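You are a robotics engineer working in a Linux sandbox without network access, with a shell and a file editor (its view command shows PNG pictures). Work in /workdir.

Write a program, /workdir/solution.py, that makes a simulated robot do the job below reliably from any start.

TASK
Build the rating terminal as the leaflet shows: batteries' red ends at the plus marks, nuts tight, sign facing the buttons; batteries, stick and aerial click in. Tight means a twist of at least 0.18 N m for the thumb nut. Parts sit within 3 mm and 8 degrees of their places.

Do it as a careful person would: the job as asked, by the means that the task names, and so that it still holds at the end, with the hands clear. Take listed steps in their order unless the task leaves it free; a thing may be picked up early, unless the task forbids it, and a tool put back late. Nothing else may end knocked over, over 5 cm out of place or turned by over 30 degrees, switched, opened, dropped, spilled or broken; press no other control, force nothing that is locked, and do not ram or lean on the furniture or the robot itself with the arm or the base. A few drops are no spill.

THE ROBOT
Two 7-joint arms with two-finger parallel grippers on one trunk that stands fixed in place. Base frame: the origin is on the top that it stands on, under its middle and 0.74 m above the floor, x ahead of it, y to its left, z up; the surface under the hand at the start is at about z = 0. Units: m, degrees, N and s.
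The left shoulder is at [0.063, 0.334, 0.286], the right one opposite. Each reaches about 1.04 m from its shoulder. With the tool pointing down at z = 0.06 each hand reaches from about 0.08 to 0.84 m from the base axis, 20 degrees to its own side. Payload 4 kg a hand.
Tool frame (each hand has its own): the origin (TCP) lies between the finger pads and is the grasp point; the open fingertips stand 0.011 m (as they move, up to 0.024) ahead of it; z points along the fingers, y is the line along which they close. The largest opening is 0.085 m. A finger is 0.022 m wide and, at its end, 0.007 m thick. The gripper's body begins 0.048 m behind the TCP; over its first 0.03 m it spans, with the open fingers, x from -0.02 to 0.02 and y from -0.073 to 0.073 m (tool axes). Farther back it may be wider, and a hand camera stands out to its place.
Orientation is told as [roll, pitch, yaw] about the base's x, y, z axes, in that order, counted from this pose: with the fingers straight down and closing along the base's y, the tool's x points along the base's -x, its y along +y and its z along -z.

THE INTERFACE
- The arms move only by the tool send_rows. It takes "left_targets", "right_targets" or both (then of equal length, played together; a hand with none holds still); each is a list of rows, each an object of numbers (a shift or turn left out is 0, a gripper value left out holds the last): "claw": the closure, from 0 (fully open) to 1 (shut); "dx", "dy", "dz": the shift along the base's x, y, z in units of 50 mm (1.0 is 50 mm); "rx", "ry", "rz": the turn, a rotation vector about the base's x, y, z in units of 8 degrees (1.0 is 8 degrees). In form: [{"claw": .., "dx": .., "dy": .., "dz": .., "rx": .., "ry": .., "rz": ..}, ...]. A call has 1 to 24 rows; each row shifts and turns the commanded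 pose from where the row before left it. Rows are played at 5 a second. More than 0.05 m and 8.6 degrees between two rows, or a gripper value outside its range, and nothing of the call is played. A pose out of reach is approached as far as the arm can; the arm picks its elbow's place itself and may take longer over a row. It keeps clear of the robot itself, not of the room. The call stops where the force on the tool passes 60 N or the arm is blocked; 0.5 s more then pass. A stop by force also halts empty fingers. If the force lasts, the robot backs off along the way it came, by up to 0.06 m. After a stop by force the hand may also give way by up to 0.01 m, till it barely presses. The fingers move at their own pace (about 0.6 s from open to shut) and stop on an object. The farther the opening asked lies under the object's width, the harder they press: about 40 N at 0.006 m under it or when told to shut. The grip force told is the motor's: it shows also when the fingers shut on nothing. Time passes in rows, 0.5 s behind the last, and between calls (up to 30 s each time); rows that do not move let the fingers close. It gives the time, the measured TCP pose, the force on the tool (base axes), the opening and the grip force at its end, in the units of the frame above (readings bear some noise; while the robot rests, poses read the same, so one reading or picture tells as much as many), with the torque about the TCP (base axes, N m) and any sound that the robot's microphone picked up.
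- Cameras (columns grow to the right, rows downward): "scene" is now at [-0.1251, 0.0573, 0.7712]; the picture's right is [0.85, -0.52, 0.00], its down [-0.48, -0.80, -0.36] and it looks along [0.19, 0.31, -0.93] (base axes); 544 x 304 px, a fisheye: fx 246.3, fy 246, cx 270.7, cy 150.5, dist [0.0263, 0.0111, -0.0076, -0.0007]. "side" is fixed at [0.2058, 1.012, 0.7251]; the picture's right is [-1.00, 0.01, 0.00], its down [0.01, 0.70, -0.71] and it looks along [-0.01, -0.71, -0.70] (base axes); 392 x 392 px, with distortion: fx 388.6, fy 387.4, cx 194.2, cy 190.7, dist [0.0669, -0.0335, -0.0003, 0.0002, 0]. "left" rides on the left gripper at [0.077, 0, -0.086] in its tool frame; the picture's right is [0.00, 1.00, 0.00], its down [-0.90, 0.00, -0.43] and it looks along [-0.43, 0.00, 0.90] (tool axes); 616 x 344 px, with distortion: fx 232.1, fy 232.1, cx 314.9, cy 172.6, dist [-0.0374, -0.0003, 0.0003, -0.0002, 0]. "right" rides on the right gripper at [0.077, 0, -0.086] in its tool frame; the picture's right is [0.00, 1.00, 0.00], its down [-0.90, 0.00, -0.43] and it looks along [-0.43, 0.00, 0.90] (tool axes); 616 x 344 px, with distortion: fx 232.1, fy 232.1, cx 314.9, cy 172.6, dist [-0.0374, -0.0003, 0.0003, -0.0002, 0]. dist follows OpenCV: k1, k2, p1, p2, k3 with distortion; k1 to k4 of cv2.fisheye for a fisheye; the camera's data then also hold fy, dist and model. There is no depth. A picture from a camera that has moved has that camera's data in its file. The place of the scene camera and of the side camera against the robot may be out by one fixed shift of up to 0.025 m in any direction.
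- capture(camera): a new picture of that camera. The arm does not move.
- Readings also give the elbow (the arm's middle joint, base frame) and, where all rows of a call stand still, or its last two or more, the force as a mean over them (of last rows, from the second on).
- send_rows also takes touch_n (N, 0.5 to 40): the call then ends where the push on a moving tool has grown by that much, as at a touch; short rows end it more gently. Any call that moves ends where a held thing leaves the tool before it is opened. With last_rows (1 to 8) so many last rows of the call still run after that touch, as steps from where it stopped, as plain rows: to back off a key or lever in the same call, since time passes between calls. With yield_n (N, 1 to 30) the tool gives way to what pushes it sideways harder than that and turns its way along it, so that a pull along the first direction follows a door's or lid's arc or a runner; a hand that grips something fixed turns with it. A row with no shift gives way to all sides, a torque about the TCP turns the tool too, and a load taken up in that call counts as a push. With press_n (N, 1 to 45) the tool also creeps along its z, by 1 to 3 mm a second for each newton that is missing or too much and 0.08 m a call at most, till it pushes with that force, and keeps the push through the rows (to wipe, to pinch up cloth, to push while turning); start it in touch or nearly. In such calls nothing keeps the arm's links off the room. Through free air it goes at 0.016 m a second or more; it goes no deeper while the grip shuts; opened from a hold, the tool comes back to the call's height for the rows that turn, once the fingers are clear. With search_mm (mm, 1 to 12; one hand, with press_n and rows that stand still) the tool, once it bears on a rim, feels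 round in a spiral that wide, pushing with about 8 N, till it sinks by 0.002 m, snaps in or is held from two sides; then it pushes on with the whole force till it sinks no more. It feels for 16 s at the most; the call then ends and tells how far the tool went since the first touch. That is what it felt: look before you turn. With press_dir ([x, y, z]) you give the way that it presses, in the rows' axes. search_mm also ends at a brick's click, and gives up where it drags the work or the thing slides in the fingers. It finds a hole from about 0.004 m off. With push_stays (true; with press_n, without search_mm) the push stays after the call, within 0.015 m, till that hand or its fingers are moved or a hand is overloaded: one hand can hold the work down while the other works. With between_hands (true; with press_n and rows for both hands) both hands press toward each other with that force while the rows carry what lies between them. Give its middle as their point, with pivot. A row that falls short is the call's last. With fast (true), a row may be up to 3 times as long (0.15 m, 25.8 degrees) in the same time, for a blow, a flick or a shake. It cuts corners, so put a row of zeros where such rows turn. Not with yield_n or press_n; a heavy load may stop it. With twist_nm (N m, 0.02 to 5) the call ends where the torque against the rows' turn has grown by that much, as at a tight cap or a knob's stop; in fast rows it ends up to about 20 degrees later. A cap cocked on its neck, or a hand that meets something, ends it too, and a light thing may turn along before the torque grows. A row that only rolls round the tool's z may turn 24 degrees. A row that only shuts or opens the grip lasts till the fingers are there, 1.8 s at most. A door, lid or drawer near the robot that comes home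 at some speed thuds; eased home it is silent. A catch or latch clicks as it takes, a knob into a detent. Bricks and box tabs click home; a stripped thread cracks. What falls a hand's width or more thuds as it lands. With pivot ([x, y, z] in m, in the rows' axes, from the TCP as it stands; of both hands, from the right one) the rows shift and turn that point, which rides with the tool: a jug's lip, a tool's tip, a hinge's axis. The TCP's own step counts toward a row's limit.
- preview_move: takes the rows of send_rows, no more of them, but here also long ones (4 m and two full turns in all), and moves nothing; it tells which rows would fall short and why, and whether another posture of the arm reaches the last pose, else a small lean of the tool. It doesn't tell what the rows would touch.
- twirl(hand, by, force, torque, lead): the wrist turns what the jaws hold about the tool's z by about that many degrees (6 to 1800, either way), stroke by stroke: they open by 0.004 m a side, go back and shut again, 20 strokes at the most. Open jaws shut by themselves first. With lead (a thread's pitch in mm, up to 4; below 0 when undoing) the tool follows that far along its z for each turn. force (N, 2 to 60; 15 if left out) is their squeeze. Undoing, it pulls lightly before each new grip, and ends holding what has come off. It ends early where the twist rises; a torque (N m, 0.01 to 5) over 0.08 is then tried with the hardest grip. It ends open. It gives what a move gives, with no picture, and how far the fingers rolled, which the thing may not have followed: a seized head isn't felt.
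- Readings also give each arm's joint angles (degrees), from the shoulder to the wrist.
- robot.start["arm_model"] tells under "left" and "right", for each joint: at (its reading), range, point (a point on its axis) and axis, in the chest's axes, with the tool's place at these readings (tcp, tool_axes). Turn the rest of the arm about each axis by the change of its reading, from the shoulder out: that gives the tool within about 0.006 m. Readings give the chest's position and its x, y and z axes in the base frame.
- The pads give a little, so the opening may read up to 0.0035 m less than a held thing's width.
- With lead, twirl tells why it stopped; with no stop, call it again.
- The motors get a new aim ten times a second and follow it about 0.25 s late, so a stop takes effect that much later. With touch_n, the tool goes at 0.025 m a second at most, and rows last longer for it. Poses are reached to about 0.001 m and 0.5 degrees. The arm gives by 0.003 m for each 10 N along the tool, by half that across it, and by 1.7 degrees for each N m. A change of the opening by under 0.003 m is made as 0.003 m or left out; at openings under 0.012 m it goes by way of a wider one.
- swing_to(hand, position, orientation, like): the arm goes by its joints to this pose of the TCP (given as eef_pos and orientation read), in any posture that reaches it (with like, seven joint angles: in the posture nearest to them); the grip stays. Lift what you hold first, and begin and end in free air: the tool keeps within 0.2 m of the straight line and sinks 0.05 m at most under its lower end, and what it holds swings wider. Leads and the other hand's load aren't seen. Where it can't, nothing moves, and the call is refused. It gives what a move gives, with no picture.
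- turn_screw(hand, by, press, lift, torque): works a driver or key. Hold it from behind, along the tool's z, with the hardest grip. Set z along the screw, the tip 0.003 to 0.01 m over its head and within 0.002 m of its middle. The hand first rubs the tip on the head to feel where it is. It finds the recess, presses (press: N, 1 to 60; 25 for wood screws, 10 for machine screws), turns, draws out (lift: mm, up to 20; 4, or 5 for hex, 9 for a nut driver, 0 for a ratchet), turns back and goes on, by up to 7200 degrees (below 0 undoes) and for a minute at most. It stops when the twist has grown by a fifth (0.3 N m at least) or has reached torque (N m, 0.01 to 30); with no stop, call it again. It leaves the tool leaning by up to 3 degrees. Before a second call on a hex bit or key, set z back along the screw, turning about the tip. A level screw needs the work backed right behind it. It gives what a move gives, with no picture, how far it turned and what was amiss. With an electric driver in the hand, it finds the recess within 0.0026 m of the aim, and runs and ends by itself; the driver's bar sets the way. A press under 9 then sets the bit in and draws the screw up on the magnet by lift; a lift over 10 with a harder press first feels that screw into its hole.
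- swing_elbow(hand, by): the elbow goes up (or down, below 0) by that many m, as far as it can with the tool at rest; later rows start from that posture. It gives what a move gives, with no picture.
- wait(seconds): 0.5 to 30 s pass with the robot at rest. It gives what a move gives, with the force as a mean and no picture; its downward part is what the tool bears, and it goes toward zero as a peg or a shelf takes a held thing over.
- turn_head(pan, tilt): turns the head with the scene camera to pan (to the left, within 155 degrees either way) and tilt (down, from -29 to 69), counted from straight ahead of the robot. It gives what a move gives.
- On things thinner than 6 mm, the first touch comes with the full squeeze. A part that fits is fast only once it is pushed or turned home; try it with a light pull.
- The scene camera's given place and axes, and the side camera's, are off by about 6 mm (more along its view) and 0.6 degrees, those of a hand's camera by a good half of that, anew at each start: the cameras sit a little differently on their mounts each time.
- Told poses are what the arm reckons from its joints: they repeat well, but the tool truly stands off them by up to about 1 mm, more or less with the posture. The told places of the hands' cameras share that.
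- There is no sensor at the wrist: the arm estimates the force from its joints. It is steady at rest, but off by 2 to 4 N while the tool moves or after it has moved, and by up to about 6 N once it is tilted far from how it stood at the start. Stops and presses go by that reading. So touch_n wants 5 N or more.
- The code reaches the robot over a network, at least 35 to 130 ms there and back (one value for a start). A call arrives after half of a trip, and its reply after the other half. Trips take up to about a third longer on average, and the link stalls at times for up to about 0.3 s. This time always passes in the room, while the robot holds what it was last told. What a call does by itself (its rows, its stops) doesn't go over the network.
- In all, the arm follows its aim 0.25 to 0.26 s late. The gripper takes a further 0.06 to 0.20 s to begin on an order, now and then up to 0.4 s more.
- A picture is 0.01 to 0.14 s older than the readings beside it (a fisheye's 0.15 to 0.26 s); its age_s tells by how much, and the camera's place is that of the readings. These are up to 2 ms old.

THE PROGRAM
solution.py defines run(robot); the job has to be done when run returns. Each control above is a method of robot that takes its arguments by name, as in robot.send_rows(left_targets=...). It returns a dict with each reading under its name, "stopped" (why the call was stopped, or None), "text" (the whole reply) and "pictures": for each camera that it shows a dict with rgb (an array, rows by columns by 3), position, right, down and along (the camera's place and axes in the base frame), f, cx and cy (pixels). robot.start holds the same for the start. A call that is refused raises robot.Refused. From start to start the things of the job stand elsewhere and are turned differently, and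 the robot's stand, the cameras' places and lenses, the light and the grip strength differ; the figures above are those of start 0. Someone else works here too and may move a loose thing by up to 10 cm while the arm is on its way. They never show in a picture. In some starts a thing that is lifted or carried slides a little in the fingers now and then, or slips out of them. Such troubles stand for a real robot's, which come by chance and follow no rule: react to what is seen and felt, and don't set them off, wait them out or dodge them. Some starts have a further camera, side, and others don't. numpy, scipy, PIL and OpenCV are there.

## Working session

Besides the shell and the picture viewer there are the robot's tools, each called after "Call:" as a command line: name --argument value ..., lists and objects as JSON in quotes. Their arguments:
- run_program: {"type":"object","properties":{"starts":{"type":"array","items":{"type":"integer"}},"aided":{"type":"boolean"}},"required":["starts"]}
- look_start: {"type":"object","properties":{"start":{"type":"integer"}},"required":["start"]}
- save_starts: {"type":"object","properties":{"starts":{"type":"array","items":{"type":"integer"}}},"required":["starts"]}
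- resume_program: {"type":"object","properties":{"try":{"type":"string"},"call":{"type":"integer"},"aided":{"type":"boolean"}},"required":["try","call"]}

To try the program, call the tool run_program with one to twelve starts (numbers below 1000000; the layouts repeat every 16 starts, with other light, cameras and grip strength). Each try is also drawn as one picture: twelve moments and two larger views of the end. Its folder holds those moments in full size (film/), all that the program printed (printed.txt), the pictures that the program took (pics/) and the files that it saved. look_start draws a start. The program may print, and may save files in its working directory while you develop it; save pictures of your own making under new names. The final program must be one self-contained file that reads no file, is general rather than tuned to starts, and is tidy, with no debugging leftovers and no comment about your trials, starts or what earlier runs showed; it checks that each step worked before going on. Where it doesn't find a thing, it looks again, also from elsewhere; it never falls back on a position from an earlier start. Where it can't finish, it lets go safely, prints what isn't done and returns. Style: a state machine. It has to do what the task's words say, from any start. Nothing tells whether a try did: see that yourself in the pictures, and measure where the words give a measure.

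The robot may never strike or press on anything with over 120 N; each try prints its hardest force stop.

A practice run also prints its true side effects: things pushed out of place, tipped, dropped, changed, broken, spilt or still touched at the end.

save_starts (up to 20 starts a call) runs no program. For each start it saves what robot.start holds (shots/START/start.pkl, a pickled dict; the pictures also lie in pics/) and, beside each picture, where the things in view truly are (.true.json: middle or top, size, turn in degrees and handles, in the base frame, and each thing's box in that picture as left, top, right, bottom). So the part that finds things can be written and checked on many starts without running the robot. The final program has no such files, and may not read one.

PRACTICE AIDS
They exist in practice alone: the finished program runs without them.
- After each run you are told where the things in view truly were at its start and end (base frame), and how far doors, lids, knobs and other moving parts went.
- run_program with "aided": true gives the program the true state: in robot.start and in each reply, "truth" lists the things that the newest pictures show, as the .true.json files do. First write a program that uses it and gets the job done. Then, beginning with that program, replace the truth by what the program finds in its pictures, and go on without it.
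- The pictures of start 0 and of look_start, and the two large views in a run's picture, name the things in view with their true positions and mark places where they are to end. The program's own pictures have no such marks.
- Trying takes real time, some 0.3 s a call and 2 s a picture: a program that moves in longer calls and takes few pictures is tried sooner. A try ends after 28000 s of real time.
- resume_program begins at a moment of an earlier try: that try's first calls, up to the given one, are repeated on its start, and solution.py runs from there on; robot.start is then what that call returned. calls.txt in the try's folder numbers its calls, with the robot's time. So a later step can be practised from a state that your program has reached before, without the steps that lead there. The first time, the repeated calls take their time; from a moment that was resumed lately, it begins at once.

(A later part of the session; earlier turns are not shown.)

View /tmp/a.png

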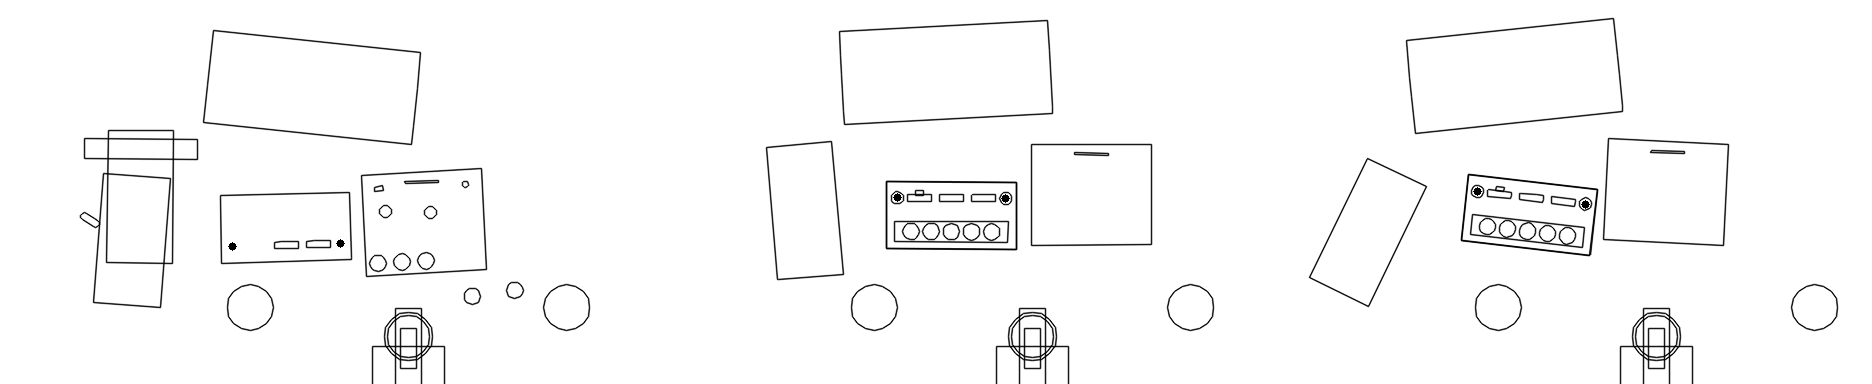

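```bash
cd /workdir; cat /tmp/fb.txt | tail -40; wc -l src/*; ls dev; ls -d /workdir/* | head -50
```

```text
    15 src/00_head.py
   333 src/10_geometry.py
   122 src/15_models.py
   289 src/20_vision.py
   281 src/25_finding.py
   315 src/30_arm.py
   212 src/35_parts.py
   629 src/40_job.py
  2196 total
L004.pkl
ba.py
base.py
c1.py
cal0.pkl
calb.py
case0.pkl
d1.py
d2.py
data.py
dims.py
e1.py
e2.py
e3.py
e4.py
ed.py
fb.py
fb.sh
fc.py
fc.sh
fd.py
fe.py
fv.py
fw.py
g1.py
g2.py
g3.py
g4.py
g5.py
g6.py
g7.py
g8.py
harness.py
hb.py
ins.py
ip.py
l1.py
lg.sh
lib0.py
mk.sh
mm.sh
mock.py
mont.py
p1.py
p2.py
plate0.pkl
pp.py
r1.py
sb.sh
st.py
t1.py
tb.py
w1.py
x.py
/workdir/dev
/workdir/pics
/workdir/runs
/workdir/shots
/workdir/solution.py
/workdir/src
/workdir/start0
/workdir/truthlib.py
/workdir/v
```

```bash
cd /workdir; cat src/40_job.py
```

```text
# --------------------------------------------------------------------------- the job

PATIENCE = 14  # setbacks allowed for one part
DETOUR = 7.0  # what putting a part down on the way costs, in the measure of a grasp's cost
ASKEW = slack((1.2, 0.4, 2), (1, 2, 2))  # how far a part may sit from where the fingers took it
TURNED = slack((3, 0.6, 3), (4, 12, 4))  # and how far, if it has turned in them
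SETTLED = slack((2, 2, 2), (2, 2, 3))
THREAD_TURNS, THREAD_PITCH, TIGHT = 6, 1.0, 0.18  # turns, mm a turn, N m


class Job:
    """The state machine: each state is a method that does one step and gives the next state."""

    def __init__(self, robot):
        self.robot = robot
        readings = dict(robot.start)
        self.left, self.right = self.arms = [Arm(robot, readings, side) for side in ("left", "right")]
        self.case, self.tray = Thing("case", CASE_FINDER), Thing("tray", TRAY_FINDER)
        self.parts = parts_list(self.case)
        self.board, self.plate = (thing for thing in self.parts if isinstance(thing.finder, Flat))
        self.things = [self.tray, self.case] + self.parts
        self.table = np.ones(GRID.shape[:2], bool)
        self.right_end = min(-0.39, self.right.pose[1, 3] - 0.085, self.right.read("elbow")[1] - 0.06)
        self.leaflet, self.rest = None, []
        self.views, self.arm, self.failed = [], self.right, None
        self.part = self.move = self.goal = self.held = None
        self.misfits = 0

    # ---- what is where

    @property
    def furniture(self):
        return [(TRUNK, np.eye(4)), (WALL, shift(0, self.right_end, 0))] + ([] if self.leaflet is None else [(LEAFLET, self.leaflet)])

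    def bodies(self, *without):
        return self.furniture + [(thing.shape, thing.pose) for thing in self.things if thing.pose is not None and thing not in without]

    def other(self, arm):
        return self.right if arm is self.left else self.left

    def seat(self, thing):
        return self.case.pose @ thing.seat

    def set_case(self, pose):
        self.case.pose = level(*pose[:2, 3], 0, yaw_of(pose))
        for thing in self.parts:
            if thing.fitted:
                thing.pose = self.seat(thing)

    def see_table(self):
        """Moves the wall on the right back as far as the latest views show the table."""
        right_end, left_end = table_ends(Evidence(self.views, self.furniture[:1]))
        self.right_end = min(self.right_end, right_end)
        self.table = (GRID[..., 1] > self.right_end + 0.01) & (GRID[..., 1] < left_end - 0.01)

    def on_seat(self, thing):
        """Whether a part that is not yet fitted stands in or on its seat."""
        offset = thing.centre - carry(self.seat(thing), thing.shape.middle)
        return length(offset[:2]) < 4 * MM and offset[2] < thing.kind.depth + 2 * MM

    def unfastened(self):
        """The small parts that only rest in their seats and have not been inspected since they were fitted."""
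        return [thing for thing in self.parts if thing.fitted and isinstance(thing.finder, Small)
                and not (thing.inspected or thing.kind.clicks or thing.kind.screws)]

    def accept(self, thing):
        thing.fitted, thing.inspected, thing.pose, self.failed = True, False, self.seat(thing), None
        return self.choose

    def look(self):
        view = self.arm.look()
        view.side, view.in_the_way = self.arm.side, self.other(self.arm).bodies
        return view

    def search(self, thing, where):
        """Looks for a thing in the latest views: at its place in the tray, if it has one, and then anywhere."""
        evidence = Evidence(self.views, self.bodies(thing))
        if thing.home is not None and self.tray.pose is not None:
            home = self.tray.pose @ thing.home
            pose, merit = thing.finder.confirm(evidence.around(carry(home, thing.shape.middle)), [(home, 1)])
            if merit > 0.35:
                return pose
        return thing.finder.find(evidence, where)

    def find_large(self, *things):
        """Looks for the things afresh, one after the other."""
        for thing in things:
            thing.pose = None
        for thing in things:
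            thing.pose = self.search(thing, self.table)

    def relocate(self, thing):
        """Finds a loose part again in the latest views, where it was or near there."""
        thing.last_seen = thing.centre
        thing.pose = thing.finder.near(Evidence(self.views, self.bodies(thing)), thing.pose)
        if thing.pose is None:
            thing.pose = self.search(thing, self.table & (lengths(GRID[..., :2] - thing.last_seen[:2]) < 0.14 + thing.shape.reach))

    def spare_room(self, pose):
        """How much room a hand has to spare for turning the present nut, with the case at this pose."""
        stud = shift(*(pose @ self.part.seat)[:2, 3], 0)
        spans = np.array([arm.postures([pointing(stud[:3, 3] + 0.068 * EZ, 0)])[0] for arm in self.arms])
        reach = np.minimum(spans - 0.245, 0.722 - spans).max()
        return reach if reach < 0 else clearance([stud], TURNING_HAND, self.furniture, reach)

    def holding(self):
        width = self.move.hold.width
        return max(width - 4 * MM, 1.2 * MM) < self.arm.width < width + 7 * MM

    def see_held(self, view, leeway):
        """Measures how the part sits in the fingers."""
        if not self.holding():
            raise Setback(f"the {self.part.name} is not in the hand")
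        pinch = view.tool @ shift(0, 0, fingertip(self.arm.width) - 6 * MM)
        pose, quality = refit([view], self.part.shape, view.tool @ self.held, self.bodies(self.part), leeway, pinch)
        if quality < 0.65:
            turned, better = refit([view], self.part.shape, view.tool @ self.held, self.bodies(self.part), TURNED, pinch)
            if better > max(quality + 0.15, 0.7):
                pose, quality = turned, better
        if quality > 0.45:
            self.held = inverse(view.tool) @ pose

    def in_place(self, thing):
        """Whether the latest views show a part at its seat. The face plate hides the case, so it is given more leeway."""
        seat, leeway, others = self.seat(thing), 6 * MM, self.bodies(thing)
        if thing is not self.plate:
            seat, leeway = self.see_case(self.views, thing.guide, self.bodies(thing.guide)) @ thing.seat, 2.8 * MM
        pose, quality = refit(self.views, thing.shape, seat, others, SETTLED)
        if isinstance(thing.finder, Small):
            quality += 0.1 + 0.25 * max(Evidence([view], others).cover(thing.shape, pose)[0] for view in self.views)
        if thing.kind is SIGN_KIND:
            pose = thing.finder.righted(Evidence(self.views, others), pose)
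        meant = carry(seat, thing.shape.corners)
        misses = (carry(pose, thing.shape.corners) - meant)[meant[:, 2] < meant[:, 2].min() + 0.025]
        near = lengths(misses[:, :2]).max() < leeway and np.abs(misses[:, 2]).max() < 2.8 * MM and apart(pose, seat)[1] < 7
        return near and quality > 0.58

    def checked(self, thing):
        """Whether the latest views, or else closer ones, show a part at its seat."""
        if self.views and self.in_place(thing):
            return True
        self.look_over(thing.centre, 0.13)
        return bool(self.views) and self.in_place(thing)

    def see_case(self, views, guide, others):
        """Measures where the case is, by the guide; gives its pose as these views have it."""
        pose, quality = refit(views, guide.shape, guide.pose, others, slack((3, 3, 0.5), (0.2, 0.2, 1.5)))
        if quality < 0.4:
            self.case.last_seen = self.case.centre
            raise Setback("the case is not where it was")
        pose = pose if guide is self.case else pose @ inverse(guide.seat)
        self.set_case(pose)
        return pose

    # ---- moving about

    def parking(self, arm):
        return pointing((0.24, 0.66, 0.33), 240) if arm is self.left else pointing((0.46, max(-0.36, self.right_end + 0.26), 0.33), 190)

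    def park(self, arm):
        self.arm = arm
        if apart(arm.aim, self.parking(arm))[0] > 0.02:
            self.go(self.parking(arm))

    def use(self, arm):
        """Makes an arm the one at work, and takes the other out of its way."""
        self.park(self.other(arm))
        self.arm = arm

    def go(self, goal, onward=()):
        """Takes the hand to the goal with what it holds."""
        load, carried = np.zeros((0, 4)), []
        if self.held is not None:
            load, carried = self.part.shape.balls(12 * MM), [self.part]
            load[:, :3] = carry(self.held, load[:, :3])
        arm, bodies = self.arm, self.bodies(*carried) + self.other(self.arm).bodies
        try:
            arm.travel(goal, bodies, load, onward)
        except NoWay:
            if np.abs(arm.read("joint angles"))[[2, 4]].max() < 60:
                raise
            arm.untangle(self.parking(arm))
            arm.travel(goal, bodies, load, onward)

    def go_to_any(self, poses):
        """Takes the hand to the first of the poses that it reaches with ease; tells whether there was one."""
        strains, balls = self.arm.strain(poses), hand_balls(round(self.arm.width, 3))
        easiest = (poses[k] for k in np.argsort(strains.round(1), kind="stable") if strains[k] < np.inf)
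        for pose in itertools.islice((pose for pose in easiest if clearance([pose], balls, self.bodies(), 0.02) >= 0.02), 4):
            with contextlib.suppress(NoWay):
                self.go(pose)
                return True
        return False

    def view_from(self, point, far, bearing):
        """A picture of a point, with the hand about that far from it and turned by about bearing from the arm's line."""
        away = unit((point - self.arm.shoulder) * (1, 1, 0))
        yaw = np.degrees(np.arctan2(away[1], away[0])) + 180 + bearing
        poses = [moved(pointing(point, yaw + turned, pitch) @ shift(0.02, 0, -far - more), out * away)
                 for turned in (0, 30, -30) for more in (0, 0.04) for pitch in (0, -15, 15) for out in (0, -0.05, 0.05, -0.1, 0.1)]
        return [self.look()] if self.go_to_any(poses) else []

    def look_over(self, point, far):
        """Two pictures of a point from different sides."""
        if self.held is None:
            poses = [pointing(point + far * EZ, yaw) for yaw in range(0, 360, 45)]
            self.use(min(self.arms, key=lambda arm: min(arm.strain(poses).min(), 9) + 0.5 * (arm is not self.arm)))
        twist = np.random.uniform(-30, 30)
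        self.views = [view for bearing in (-45, 45) for view in self.view_from(point, far, bearing + twist)]
        for view in self.views:
            view.in_the_way = view.in_the_way + ([] if self.held is None else [(self.part.shape, view.tool @ self.held)])

    def look_everywhere(self, stray):
        """Pictures of the whole table from both hands; the places they are taken from stray by up to that much."""
        self.views = []
        for arm, places in ((self.right, [(0.33, 0.06), (0.2, -0.02), (0.33, -0.12), (0.33, -0.34)]),
                            (self.left, [(0.33, 0.66), (0.33, 0.45), (0.33, 0.24), (0.18, 0.16)])):
            self.use(arm)
            arm.grip(FULL_OPENING)
            for place in places:
                if arm is self.right and self.part is None:
                    self.see_table()
                x, y = np.array(place) + np.random.uniform(-stray, stray, 2)
                spot, yaw = (x, max(y, self.right_end + 0.26), 0.3), 180 + np.random.uniform(-stray, stray) * 700
                if self.go_to_any([pointing(spot, yaw, pitch) for pitch in (12, 0, 25)][:3 if stray else 1]):
                    self.views.append(self.look())

    def placing(self, height):
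        """The tool's pose that has the held part that high above its goal."""
        return moved(self.goal @ self.move.place.spin @ inverse(self.held), height * EZ)

    def short(self):
        """How far the held part stands above its goal."""
        return self.arm.pose[2, 3] - self.placing(0)[2, 3]

    def plan(self):
        """The part's next move: to its seat, or to a place from where that is easier."""
        thing = self.part
        bodies, whim = self.bodies(thing), 0.7 * thing.tries
        kind, arms, source = thing.kind, self.arms, None
        if self.held is None:
            source = Grasps(kind, thing.pose, arms, bodies, whim, self.on_seat(thing))
        else:
            hold = Hold(inverse(self.held), self.move.hold.width, 0)
            kind, arms = dataclasses.replace(kind, holds=[hold], in_hand=True), [self.arm]
        move = best_move(source, Grasps(kind, self.seat(thing), arms, bodies, whim, True)) if self.misfits < 3 else None
        limit = np.inf if move is None else move.cost - DETOUR
        if limit > 1:
            target = Grasps(thing.kind, self.seat(thing), self.arms, bodies, whim, True)
            for pose in resting_places(kind, bodies + self.rest, self.table, thing.centre):
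                first = best_move(source, Grasps(kind, pose, arms, bodies, whim), limit)
                if first is not None:
                    second = best_move(Grasps(thing.kind, pose, self.arms, bodies, whim), target, limit - first.cost)
                    cost = first.cost + (second.cost if second else 100 - angle(pose[:3, 2], thing.pose[:3, 2]) / 3)
                    if cost < limit:
                        move, limit = first, cost
        if move is None:
            if self.held is None:
                thing.lose()
            raise Setback(f"no grasp takes the {thing.name} further")
        return move

    def plan_drag(self):
        """The move of the face plate that takes the case to where the present nut can be turned."""
        plate, whim = self.plate, 0.7 * self.part.tries
        others = self.bodies(self.case, *(thing for thing in self.parts if thing.fitted))
        source = Grasps(PLATE_KIND, plate.pose, self.arms, others, whim)
        for room in (0.02, 0.01):
            for goal in itertools.islice(drags(self.case.pose, others + self.rest, lambda pose: self.spare_room(pose) > room), 20):
                move = best_move(source, Grasps(PLATE_KIND, goal @ plate.seat, self.arms, others, whim), 8)
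                if move is not None:
                    return move
        raise Setback("there is no room to turn the thumb nut")

    def reach_for(self, tool, name):
        """Takes the open fingers down around a thing from above."""
        self.go(backed(tool, HOVER), [tool])
        self.arm.line(backed(tool, 0.035))
        if self.arm.feel(tool, 5 * MM, 9) and apart(self.arm.pose, tool)[0] > 2 * MM:
            raise Setback(f"the fingers met something on the way to the {name}")

    # ---- the states: getting to know the table

    def rise(self):
        for arm in self.arms:
            x, _, z = arm.pose[:3, 3]
            arm.line(moved(arm.aim, (min(0, 0.42 - x), 0, 0.34 - z)), 0.045)
        return self.survey

    def survey(self):
        """Finds the table's ends, the large things and the leaflet."""
< truncated lines 294-315 >
...           raise Setback(f"the {arm.side} camera's place was not found")
            if arm is self.left:
                self.set_case(pose)
            arm.offset = arm.offset + self.case.pose[:3, 3] - pose[:3, 3]
            for view in self.views + views:
                if view.side == arm.side:
                    view.mount, view.offset = arm.mount, arm.offset
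        self.read_marks(views)
        return self.find_parts

    def read_marks(self, views):
        """Turns each battery's seat so that its red end lies at the bay's plus mark."""
        spots = np.array([(x, y, 0) for x in range(-3, 4) for y in range(-3, 4)]) * MM
        for battery in self.parts[:len(BAYS)]:
            redness = 0
            for side, view in itertools.product(SIDES, views):
                pixels = view.project(carry(self.case.pose, spots + (battery.seat[0, 3] + side * MARK_X * MM, MARK_Y * MM, FLOOR * MM)))
                colours = view.sample(pixels[None])[0]
                redness += side * np.clip(colours[:, 0] - colours[:, 1], 0, None) @ view.inside(pixels, 1)
            battery.seat = frame(turn(EY, np.copysign(90, redness))[:3, :3], battery.seat[:3, 3])

    def find_parts(self):
        """Finds everything else in the survey's views, now that the cameras' places are known."""
        self.find_large(self.tray, self.board, self.plate)
        for thing in (self.tray, self.board, self.plate):
            if thing.pose is None and self.case.tries < 3:
                raise Setback(f"the {thing.name} was not found")
        if self.board.pose is not None and self.plate.pose is not None:
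            self.rest = [(PLATE_REST, self.board.pose @ turn(EZ, 180 * ((inverse(self.board.pose) @ self.plate.pose)[1, 3] < 0)))]
        for thing in sorted(self.parts, key=lambda thing: (thing.home is None, "button" not in thing.name)):
            if thing.pose is None:
                thing.pose = self.search(thing, self.table)
            if thing.pose is None and thing.home is not None and self.tray.pose is not None:
                thing.last_seen = carry(self.tray.pose @ thing.home, thing.shape.middle)
        return self.choose

    # ---- the states: one part after the other

    def choose(self):
        self.part = next((thing for thing in self.parts if not thing.fitted), None)
        self.misfits = 0
        if self.part is None:
            return self.inspect if self.unfastened() else self.finish
        if self.part.tries > PATIENCE:
            return self.finish
        if self.part.kind.screws and self.spare_room(self.case.pose) < 0.006:
            return self.drag_case
        if self.part is self.plate and self.unfastened():
            return self.inspect
        return self.seek if self.part.pose is None else self.approach

    def drag_case(self):
        """Drags the case by the block on its face plate to where a hand can stand upright over the next stud."""
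        plate, (arm, hold, grasp, _, goal, _) = self.plate, self.plan_drag()
        self.part.tries += 1
        self.use(arm)
        arm.grip(grasp.opening)
        self.go(backed(grasp.tool, HOVER), [grasp.tool, goal @ hold.tool])
        self.see_case([self.look()], plate, self.bodies(plate))
        self.reach_for(plate.pose @ hold.tool, plate.name)
        arm.grip(0)
        arm.play([pose @ hold.tool for pose in between(plate.pose, goal, 5 * MM, 2)], touch_n=25)
        self.set_case(arm.pose @ inverse(plate.seat @ hold.tool))
        arm.grip(grasp.opening)
        arm.line(backed(arm.aim, HOVER), 0.02)
        self.see_case([self.look()] + self.view_from(plate.centre, 0.14, 0), plate, self.bodies(plate))
        return self.choose

    def seek(self):
        """Looks for a part that is missing: around where it was, and failing that all over the table."""
        thing = self.part
        spot, thing.last_seen = thing.last_seen, None
        if spot is None:
            self.look_everywhere(0.05)
            tray = self.search(self.tray, self.table) if self.views else None
            self.tray.pose = self.tray.pose if tray is None else tray
        else:
            self.look_over(spot * (1, 1, 0), 0.22)
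        thing.pose = self.search(thing, self.table) if self.views else None
        if thing.pose is None:
            raise Setback(f"the {thing.name} was not found")
        return self.approach

    def approach(self):
        """Looks at the part from beside and from above its grasp, until the grasp holds good."""
        thing, self.move = self.part, self.plan()
        for _ in range(3):
            grasp, centre = self.move.pick, thing.centre
            self.use(self.move.arm)
            self.arm.grip(max(grasp.opening, 0.04))
            asides = [backed(grasp.tool, 0.1) @ shift(x, side * y, 0) for x, y in ((0, 0.08), (-0.03, 0.05)) for side in SIDES]
            self.views = [self.look()] if self.go_to_any(asides) else []
            self.go(backed(grasp.tool, HOVER))
            self.views.append(self.look())
            for other in self.parts:
                if other is thing or (thing.tries and not other.fitted and other.pose is not None and length(other.centre - centre) < 0.1):
                    self.relocate(other)
            if thing.pose is None:
                return self.seek
            self.move = self.plan()
            if length(thing.centre - centre) < 0.02 and self.move.arm is self.arm:
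                break
        if self.on_seat(thing) and angle(thing.pose[:3, 2], self.seat(thing)[:3, 2]) < 12:
            if thing.kind.clicks and not isinstance(self.failed, Stuck):
                return self.push_home
            if not (thing.kind.clicks or thing.kind.screws) and self.in_place(thing):
                return self.accept(thing)
        return self.pick

    def pick(self):
        thing, grasp = self.part, self.move.pick
        self.use(self.move.arm)
        arm = self.arm
        arm.grip(grasp.opening)
        self.reach_for(grasp.tool, thing.name)
        if thing.kind.screws and self.on_seat(thing):
            self.unscrew()
        arm.grip(0)
        if arm.width > self.move.hold.width + 1.6 * MM:
            arm.grip(arm.width + 6 * MM)
            raise Setback(f"the fingers did not take the {thing.name} squarely")
        self.held = inverse(self.move.hold.tool)
        self.see_held(self.look(), slack((2.5, 0.4, 0.5), (1, 1, 2)))
        arm.line(moved(arm.aim, 0.02 * EZ), 7 * MM)
        arm.line(moved(arm.aim, 0.03 * EZ))
        return self.bring

    def unscrew(self):
        for _ in range(5):
            self.arm.twirl(-900, THREAD_PITCH, 0.7)
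            if self.holding():
                return
        raise Setback("the thumb nut does not come off")

    def bring(self):
        """Carries the part to just above its seat, or above a resting place."""
        view = self.look()
        self.see_held(view, ASKEW)
        self.part.pose = view.tool @ self.held
        self.move = self.plan()
        self.goal = self.move.goal
        self.go(self.placing(self.part.kind.depth + 0.025), [self.placing(0)])
        return self.align if np.allclose(self.goal, self.seat(self.part)) else self.set_down

    def set_down(self):
        self.part.tries += 1
        self.see_held(self.look(), ASKEW)
        self.arm.line(self.placing(0.018))
        self.arm.feel(self.placing(-8 * MM), 2 * MM, 6)
        self.let_go(self.move.place.opening)
        return self.choose

    def align(self):
        """Lines the part up with its seat, both seen in the same picture."""
        thing = self.part
        for height in (9 * MM, 3 * MM, 3 * MM):
            view = self.look()
            self.see_held(view, ASKEW)
            if self.misfits >= 3:
                raise Setback(f"the {thing.name} sits badly in the hand")
            others = self.bodies(thing, thing.guide) + [(thing.shape, view.tool @ self.held)]
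            self.goal = self.see_case([view], thing.guide, others) @ thing.seat
            pose = self.placing(thing.kind.depth + height)
            aside = length((pose - self.arm.aim)[:2, 3])
            if aside > 4 * MM:
                self.arm.line(moved(pose, max(0, self.arm.aim[2, 3] - pose[2, 3]) * EZ))
            self.arm.line(pose, 8 * MM)
            if height < 5 * MM and aside < MM:
                break
        return self.insert

    def insert(self):
        """Lowers the part into its seat, feeling for the way in where it bears on the rim."""
        arm, thing, kind = self.arm, self.part, self.part.kind
        arm.clicked = False
        arm.feel(self.placing(-4 * MM), 1.5 * MM, 6)
        if self.short() > kind.entered - 1.5 * MM:
            arm.press(7, 3)
        rim = self.short()
        if rim > kind.entered and kind is not BATTERY_KIND:
            arm.press(10, 3, search_mm=3.5)
        if kind.clicks:
            arm.press_to_click()
        arm.ease()
        highest = np.clip(rim - 3 * MM, kind.entered, kind.entered + 3 * MM)
        if not arm.clicked and not (2.5 if kind.screws else -5) * MM < self.short() < highest:
            self.misfits += 1
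            if kind is STICK_KIND and self.misfits == 2:
                thing.seat = thing.seat @ turn(EZ, 180)
            if kind.screws:
                arm.play(between(arm.aim, moved(arm.aim @ turn(EZ, -45), 0.3 * MM * EZ)))  # in case it has caught the thread
            raise Setback(f"the {thing.name} did not go in")
        return self.tighten if kind.screws else self.release

    def push_home(self):
        """Presses a part that stands in its seat the rest of the way, with the shut fingertips on its top."""
        thing, arm = self.part, self.arm
        seated = np.r_[thing.centre[:2], carry(self.seat(thing), thing.shape.corners)[:, 2].max() + fingertip(0)]
        arm.grip(0)
        if not self.go_to_any([pointing(seated + 0.04 * EZ, yaw) for yaw in range(0, 360, 30)]):
            raise NoWay(f"the top of the {thing.name} is out of reach")
        arm.clicked = False
        touched = arm.feel(moved(arm.aim, -0.044 * EZ), 2 * MM, 6)
        if touched:
            arm.press_to_click()
        down = touched and abs(arm.pose[2, 3] - seated[2]) < 1.5 * MM
        arm.line(moved(arm.aim, HOVER * EZ), 0.02)
        if not (arm.clicked or down):
            raise Stuck(f"the {thing.name} does not click in")
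        return self.accept(thing)

    def tighten(self):
        """Runs the nut down its stud, and turns it on until it bears the twist."""
        arm, nut, width = self.arm, self.part, self.move.hold.width
        nut.pose, self.held = arm.pose @ self.held, None
        arm.grip(width + 9 * MM)
        height = self.goal[2, 3] + (THREAD_TURNS * THREAD_PITCH - 3) * MM + fingertip(width)
        arm.line(pointing((*nut.centre[:2], height), heading(arm.pose)[0]))
        turns = 0
        for _ in range(6):
            rolled, stopped = arm.twirl(360 * np.clip(THREAD_TURNS + 0.3 - turns, 0.6, 2.5), THREAD_PITCH, 1.4 * TIGHT)
            turns += rolled / 360
            if stopped:
                break
        if not stopped or turns < THREAD_TURNS - 2 or not any(arm.wrench(5) > 1.7 * TIGHT for _ in range(8)):
            raise Setback("the thumb nut did not get tight")
        self.accept(nut)
        arm.untangle(self.parking(arm))
        return self.choose

    def let_go(self, opening):
        self.part.pose, self.held = self.arm.pose @ self.held, None
        self.arm.grip(opening)
        self.arm.line(backed(self.arm.aim, HOVER), 0.02)

    def release(self):
        """Lets go, and looks whether the part sits in its place."""
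        thing = self.part
        self.let_go(self.move.place.opening)
        if thing.kind.clicks:
            return self.accept(thing) if self.arm.clicked else self.approach
        self.views = [self.look()]
        if not self.checked(thing):
            raise Setback(f"the {thing.name} is not in its place")
        return self.accept(thing)

    def inspect(self):
        """Looks from the front whether the parts that only rest in their seats are still there."""
        self.look_over(carry(self.case.pose, (0, -0.06, 0.03)), 0.17)
        for thing in self.unfastened():
            thing.inspected = True
            if not self.checked(thing):
                thing.lose()
        return self.choose

    # ---- the states: setbacks and the end

    def recover(self):
        """Gets the hand clear after a setback, and takes the work up again."""
        arm, thing = self.arm, self.part
        arm.ease()
        if self.held is not None:
            arm.take(self.robot.wait(seconds=1))
            if not self.holding():
                thing.pose, thing.last_seen, self.held = None, arm.pose[:3, 3], None
                arm.grip(arm.width + 8 * MM)
        if arm.pose[2, 3] < 0.16:
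            arm.play(between(arm.aim, backed(arm.aim, 0.04), 0.01))
        if isinstance(self.failed, NoWay):
            with contextlib.suppress(self.robot.Refused):
                arm.untangle(self.parking(arm))
        if thing is None:
            return self.survey
        if self.case.last_seen is not None:
            return self.find_case
        return self.choose if self.held is None else self.bring

    def find_case(self):
        """Looks for the case around where it was, by its face plate once that is on."""
        self.look_over(self.case.last_seen, 0.22)
        guide = self.plate if self.plate.fitted else self.case
        loose = [(thing.shape, thing.pose) for thing in self.things
                 if thing.pose is not None and not thing.fitted and thing not in (self.case, self.part)]
        pose = guide.finder.find(Evidence(self.views, self.furniture + loose), self.table) if self.views else None
        if pose is None:
            raise Setback("the case was not found")
        self.set_case(pose)
        self.case.last_seen = None
        return self.choose if self.held is None else self.bring

    def finish(self):
        """Puts down what is still held, takes the hands clear and tells what is not done."""
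        with contextlib.suppress(Setback, self.robot.Refused):
            if self.held is not None:
                self.arm.feel(moved(self.arm.aim, -self.arm.aim[2, 3] * EZ), 5 * MM, 6)
                self.let_go(self.arm.width + 8 * MM)
            for arm in (self.arm, self.other(self.arm)):
                self.park(arm)
        undone = [thing.name for thing in self.parts if not thing.fitted]
        print(f"Not done: {', '.join(undone)} ({self.failed})." if undone else "The terminal is built.")

    def step(self, state):
        try:
            return state()
        except (Setback, self.robot.Refused) as setback:
            self.failed, thing = setback, self.part or self.case
            thing.tries += 1
            return self.recover if thing.tries <= PATIENCE else self.finish


def run(robot):
    job = Job(robot)
    state = job.rise
    while state is not None:
        state = job.step(state)
```

```bash
cd /workdir; sed -n 290,318p src/40_job.py; cat src/35_parts.py; ps aux | grep fb.py | head -3; ls -la /tmp/fb.txt; cat dev/fb.sh
```

```text
        return self.survey

    def survey(self):
        """Finds the table's ends, the large things and the leaflet."""
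        self.look_everywhere(0.05 * bool(self.case.tries))
        self.see_table()
        self.find_large(self.tray, self.case, self.board, self.plate)
        if self.leaflet is None:
            self.leaflet = find_leaflet(Evidence(self.views, self.bodies()), self.table)
        if self.case.pose is None:
            raise Setback("the case was not found")
        return self.calibrate

    def calibrate(self):
        """Finds how each camera sits on its hand, from views of the case all round."""
        for arm in self.arms:
            self.use(arm)
            views = []
            for bearing, opening in ((-120, 0.085), (-40, 0.03), (40, 0.06), (120, 0.015)):
                arm.grip(opening)
                views += self.view_from(self.case.pose[:3, 3], 0.14, bearing)
            if len(views) < 2:
                raise Setback("the case could not be viewed")
            arm.mount, pose, quality = calibrate(views, CASE, self.case.pose, self.furniture)
            if quality < 0.6:
                raise Setback(f"the {arm.side} camera's place was not found")
            if arm is self.left:
                self.set_case(pose)
            arm.offset = arm.offset + self.case.pose[:3, 3] - pose[:3, 3]


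# --------------------------------------------------------------------------- the parts and how to hold them

HOVER = 0.055
ROUND = [turn(EZ, degrees) for degrees in range(0, 360, 15)]
PITCHES = (0, -15, 15, -30, 30, -45, 45)

Hold = collections.namedtuple("Hold", "tool width cost")
Grasp = collections.namedtuple("Grasp", "tool spin opening cost")
Move = collections.namedtuple("Move", "arm hold pick place goal cost")


@dataclasses.dataclass
class Kind:
    """What is known of a sort of part."""

    finder: object
    holds: list
    spins: list  # the turns that leave it as it was
    rests: list  # the attitudes in which it may be put down on the way
    depth: float  # how far it goes down from the rim of its seat
    entered: float = 3.5 * MM  # it has found its way in when it stands less than this above its seat
    clicks: bool = False
    screws: bool = False
    in_hand: bool = False  # its only hold is the one that it was measured to be in


def holds(point, width, depths, azimuths=(0,), side=0, pitches=PITCHES, cost=0.0):
    """Tool poses in a part's frame that grip it at point, coming from above or turned by `side` about the closing axis.

    The fingers' foremost corner passes the point by one of the depths; all sizes are in mm.
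    """
    found = []
    for azimuth, pitch, (rank, depth) in itertools.product(azimuths, pitches, enumerate(depths)):
        lean = np.sign(pitch)
        corner = pointing(np.multiply(point, MM), azimuth, side) @ shift(-lean * max(3, 11 - 0.3 * abs(pitch)) * MM, 0, depth * MM)
        tool = corner @ turn(EY, pitch) @ shift(lean * 11 * MM, 0, -fingertip(width * MM))
        found.append(Hold(tool, width * MM, cost + 0.8 * rank + (pitch / 45) ** 2))
    return found


def endwise(width, depth, cost):
    """The hold that closes on the two ends of a round part."""
    return [hold._replace(tool=turn(EX, 90) @ hold.tool) for hold in holds((0, 0, 0), width, [depth], (0, 180), pitches=[0], cost=cost)]


def all_ways(attitude):
    return [spin @ attitude for spin in ROUND[::2]]


def button_kind(paint):
    finder = Small(button_shape(paint), [(EX, 0, 1, 7), (EX, 0, 0.97), (EX, 14, 0.92), (EX, 27, 0.95), (EX, 101, 0.92), (EX, 180, 0.92)])
    grips = holds((0, 0, 19), 28, (7, 3)) + holds((0, 0, 8.5), 34.4, (6,), side=180, cost=1)
    return Kind(finder, grips, ROUND, ROUND[:1] + all_ways(turn(EX, 101)), 7 * MM)


LYING = [(EX, 90, 0.94), (EX, -90, 0.94)]
LAID = all_ways(turn(EX, 90)) + all_ways(turn(EX, -90))
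STICK_HOME, AERIAL_HOME, SIGN_HOME = shift(-0.09, 0.075, 0.004), shift(0.09, 0.075, 0.012), shift(0, 0.085, 0.012)
TRAY_FINDER = Flat(TRAY, "grey", [0], slack((6, 6, 0.3), (0.1, 0.1, 3)),
                   contents=[(STICK, STICK_HOME), (AERIAL, AERIAL_HOME), (SIGN, SIGN_HOME)])
CASE_FINDER = Flat(CASE, "grey", [0], slack((6, 6, 0.3), (0.1, 0.1, 3)))
BOARD_KIND = Kind(Flat(BOARD, "green", [0.014, 0], slack((6, 6, 2), (2, 1, 3)), BUTTON_PITCH * MM),
                  [hold for azimuth in range(0, 180, 30) for hold in holds((0, 0, 8), 17.8, [3.5], [azimuth], cost=abs(azimuth - 90) / 45)],
                  ROUND[::12], ROUND[:12:2], 9.6 * MM)
PLATE_KIND = Kind(Flat(PLATE, "white", [0.014, PLATE_SEAT * MM, 0], slack((6, 6, 2), (3, 3, 3))),
                  holds((0, BLOCK_Y, 13), 18, [6.5], (0, 180)), ROUND[:1], ROUND[::2], 18 * MM)
BATTERY_KIND = Kind(Small(BATTERY, [(EX, 90, 1), (EX, 73, 0.95), (EX, 107, 0.95), (EX, 0, 0.94), (EX, 180, 0.94)]),
                    holds((0, 0, 0), 14, (5.5, 3.5), side=90) + holds((0, 0, 0), 14, (5.5, 3.5), side=-90) + endwise(49, 5.5, 4),
                    ROUND, LAID[:12], 7 * MM, 4.8 * MM, clicks=True)
NUT_KIND = Kind(Small(NUT, [(EX, 0, 1), (EX, 20, 0.94), (EX, 90, 0.95), (EX, 180, 0.92)]),
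                holds((0, 0, 0), 25.6, (5, 2)) + holds((0, 0, 2.4), 25.6, [7], side=90, pitches=[0], cost=2) + endwise(14, 5, 2)
                + holds((0, 0, 2.4), 25.6, [2.5], side=180, cost=1),
                ROUND, ROUND[:1] + LAID[:12], 10 * MM, 8.1 * MM, screws=True)
STICK_KIND = Kind(Small(STICK, [(EX, 0, 1, 8)] + LYING + [(EY, 90, 0.92), (EY, -90, 0.92)]),
                  holds((0, 0, 32), 8.6, (12, 7), (0, 180)) + holds((0, 0, 32), 17.4, (12, 3), (90, 270), cost=0.5),
                  ROUND[:1], LAID, 7.2 * MM, 5.2 * MM, clicks=True)
AERIAL_KIND = Kind(Small(AERIAL, [(EX, 0, 1), (EX, 90, 0.95)]), holds((0, 0, 21), 12.6, (9, 4.5)),
                   ROUND, ROUND[:1] + LAID[:12], 7 * MM, 4.5 * MM, clicks=True)
SIGN_KIND = Kind(Printed(SIGN, [(EX, 0, 1, 15)] + LYING), holds((0, 0, 63), 4, [12], (0, 180)), ROUND[:1], LAID, 14 * MM)


class Thing:
    """Something on the table. A part also has its seat in the case's frame, and a guide to find the seat by."""

    def __init__(self, name, finder, kind=None, guide=None, seat=None, home=None):
        self.name, self.finder, self.shape = name, finder, finder.shape
        self.kind, self.guide, self.seat, self.home = kind, guide, seat, home
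        self.pose = self.last_seen = None
        self.fitted, self.inspected, self.tries = False, False, 0

    @property
    def centre(self):
        return carry(self.pose, self.shape.middle)

    def lose(self):
        """Marks it as something that has to be looked for, around where it was."""
        self.last_seen, self.pose, self.fitted = self.centre, None, False


def part(name, kind, guide, x, y, z, attitude=np.eye(4), home=None):
    return Thing(name, kind.finder, kind, guide, shift(x * MM, y * MM, z * MM) @ attitude, home)


def parts_list(case):
    """The parts in the leaflet's order."""
    board = part("switch board", BOARD_KIND, case, 0, BUTTON_Y, RAILS)
    plate = part("face plate", PLATE_KIND, case, 0, 0, PLATE_SEAT)
    top = PLATE_SEAT + PLATE_TOP
    return ([part("battery", BATTERY_KIND, case, x, BAY_Y, 19, turn(EY, 90)) for x in BAYS] + [board]
            + [part(f"{colour} button", button_kind(PAINTS[colour]), board, (k - 2) * BUTTON_PITCH, BUTTON_Y, RAILS + 5)
               for k, colour in enumerate(BUTTON_COLOURS)] + [plate]
            + [part("thumb nut", NUT_KIND, plate, side * STUD_X, STUD_Y, top + 7) for side in SIDES]
            + [part("memory stick", STICK_KIND, plate, -SOCKET_X, BLOCK_Y, top + 5.2, home=STICK_HOME),
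               part("aerial", AERIAL_KIND, plate, SOCKET_X, BLOCK_Y, top + 4, home=AERIAL_HOME),
               part("sign", SIGN_KIND, plate, 0, BLOCK_Y, top + 2, home=SIGN_HOME)])


def backed(tool, height):
    """The tool's pose drawn up by height, along the faces of its pads."""
    return moved(tool, height * unit(EZ - tool[2, 1] * tool[:3, 1]))


class Grasps:
    """The best grasp of a part at one pose, for each arm and hold. At its seat the hand should stand more upright."""

    def __init__(self, kind, pose, arms, bodies, whim, at_seat=False):
        self.kind, self.pose, self.bodies = kind, pose, bodies
        self.tools = pose @ np.array(kind.spins)[None] @ np.array([hold.tool for hold in kind.holds])[:, None]
        tools = self.tools.reshape(-1, 4, 4)
        lifted = tools + (shift(0, 0, HOVER) - np.eye(4))
        tilt, lean = np.degrees(np.arccos(np.clip(-tools[:, 2, 2], -1, 1))), np.degrees(np.arcsin(np.abs(tools[:, 2, 1]).clip(0, 1)))
        steepest = 7 if at_seat and kind.screws else 56
        awkward = np.where((tilt < steepest) & (lean < 16), (2.5 if at_seat else 1) * (tilt / 30) ** 2 + (lean / 8) ** 2, np.inf)
        self.least, self.settled = {}, {}
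        for arm in arms:
            turned = (arm.postures(tools)[2] / 180) ** 2
            costs = awkward + 2 * arm.strain(tools) + arm.strain(lifted) + 0.5 * turned + whim * np.random.random(len(tools))
            self.least[arm] = costs.reshape(self.tools.shape[:2])

    def crowding(self, tool, width, opening):
        """What it costs that the hand comes near other things on its way down."""
        wide, shut = hand_balls(round(opening, 4)), hand_balls(round(width + 0.6 * MM, 4))
        itself = [(self.kind.finder.shape, self.pose)]
        if not self.kind.in_hand and clearance([backed(tool, h) for h in (0, 0.01, 0.025)], wide, itself, MM) < 0:
            return np.inf
        nearest = min(clearance([tool], balls, self.bodies, MM) for balls in (wide, shut))
        if nearest < -3 * MM:
            return np.inf
        room = clearance([backed(tool, h) for h in (0.004, 0.014, 0.03, HOVER)], wide, self.bodies, 5 * MM)
        return np.inf if room < -3 * MM else (4 + 3 * (0.5 - nearest / MM)) * (nearest < 0.5 * MM) + ((5 - room / MM) / 2.5) ** 2

    def best(self, arm, index):
        if (arm, index) not in self.settled:
            width, costs = self.kind.holds[index].width, self.least[arm][index]
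            best = Grasp(None, None, None, np.inf)
            for k, (margin, extra) in itertools.product(np.argsort(costs), ((12 * MM, 0), (6 * MM, 0.7))):
                if costs[k] + extra < best.cost:
                    cost = costs[k] + extra + self.crowding(self.tools[index, k], width, width + margin)
                    if cost < best.cost:
                        best = Grasp(self.tools[index, k], self.kind.spins[k], width + margin, cost)
            self.settled[arm, index] = best
        return self.settled[arm, index]


def best_move(source, target, limit=np.inf):
    """The cheapest way to take a part in one grip from the source (None: it is in the hand) to the target, or None."""
    ends = [target] + [source] * (source is not None)
    options = [(hold.cost + sum(end.least[arm][index].min() for end in ends), arm, index, hold)
               for arm in target.least for index, hold in enumerate(target.kind.holds)]
    move = None
    for bound, arm, index, hold in sorted(options, key=lambda option: option[0]):
        if bound >= limit:
            break
        grasps = [end.best(arm, index) for end in ends]
        cost = hold.cost + sum(grasp.cost for grasp in grasps)
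        if cost < limit:
            move, limit = Move(arm, hold, grasps[-1], grasps[0], target.pose, cost), cost
    return move


def drags(start, bodies, suits):
    """Poses that suit the case and that it can be dragged to without nearing the bodies, the nearest first."""
    def gaps(pose):
        return np.array([shape.gap(carry(inverse(T) @ pose, FOOTPRINT)).min() for shape, T in bodies])

    allowed, steps = np.minimum(0.015, gaps(start) - MM), np.arange(-12, 13) * 0.011
    for x, y, yaw in sorted(itertools.product(steps, steps, (0, -13, 13, -26, 26, -45, 45, -70, 70)),
                            key=lambda drag: (np.hypot(*drag[:2]) / 0.05) ** 3 + abs(drag[2] / 30) ** 3):
        goal = moved(start @ turn(EZ, yaw), (x, y, 0))
        if suits(goal) and all((gaps(pose) > allowed).all() for pose in between(start, goal, 0.01, 4)[::-1]):
            yield goal


def resting_places(kind, bodies, table, near):
    """For each of a part's rests: poses on the bare table with room around them, some near a point and some between the arms."""
    plan = GRID[::3, ::3]
    eye = np.array([0.3, 0.1, 30.0])
    bare = (cast(bodies, eye, unit(plan.reshape(-1, 3) - eye))[2] < 0).reshape(plan.shape[:2]) & table[::3, ::3]
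    room = cv2.distanceTransform(np.pad(bare & (plan[..., 0] > 0.05), 1).astype(np.uint8), cv2.DIST_L2, 5)[1:-1, 1:-1] * 3 * CELL
    shape = kind.finder.shape
    for attitude in kind.rests:
        outline = carry(attitude, shape.corners - shape.middle)
        footprint = np.zeros((31, 31), np.uint8)
        cv2.fillConvexPoly(footprint, cv2.convexHull(np.round(outline[:, 1::-1] / (3 * CELL) + 15).astype(np.int32)), 1)
        margin = cv2.erode(room, footprint)
        for wish in (near, (0.33, 0.0), (0.3, 0.3)):
            merit = np.where(margin > 0.02, 3 * np.minimum(margin, 0.07) - lengths(plan[..., :2] - wish[:2]), -np.inf)
            if merit.max() > -np.inf:
                spot = plan[np.unravel_index(merit.argmax(), merit.shape)]
                yield moved(attitude, spot - carry(attitude, shape.middle) - outline[:, 2].min() * EZ)
agent     8569  0.0  0.0   4320  2608 ?        S    19:12   0:00 grep fb.py
-rw-r--r-- 1 agent agent 0 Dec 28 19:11 /tmp/fb.txt
export OMP_NUM_THREADS=1 OPENBLAS_NUM_THREADS=1; cd /workdir; R=${R:-"030_start* 029_start12"}; set -f
python dev/fb.py button $R > /tmp/b1.txt & python dev/fb.py "${1:-nut|batt|stick|aerial|sign}" $R > /tmp/b2.txt; wait; cat /tmp/b1.txt /tmp/b2.txt
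```

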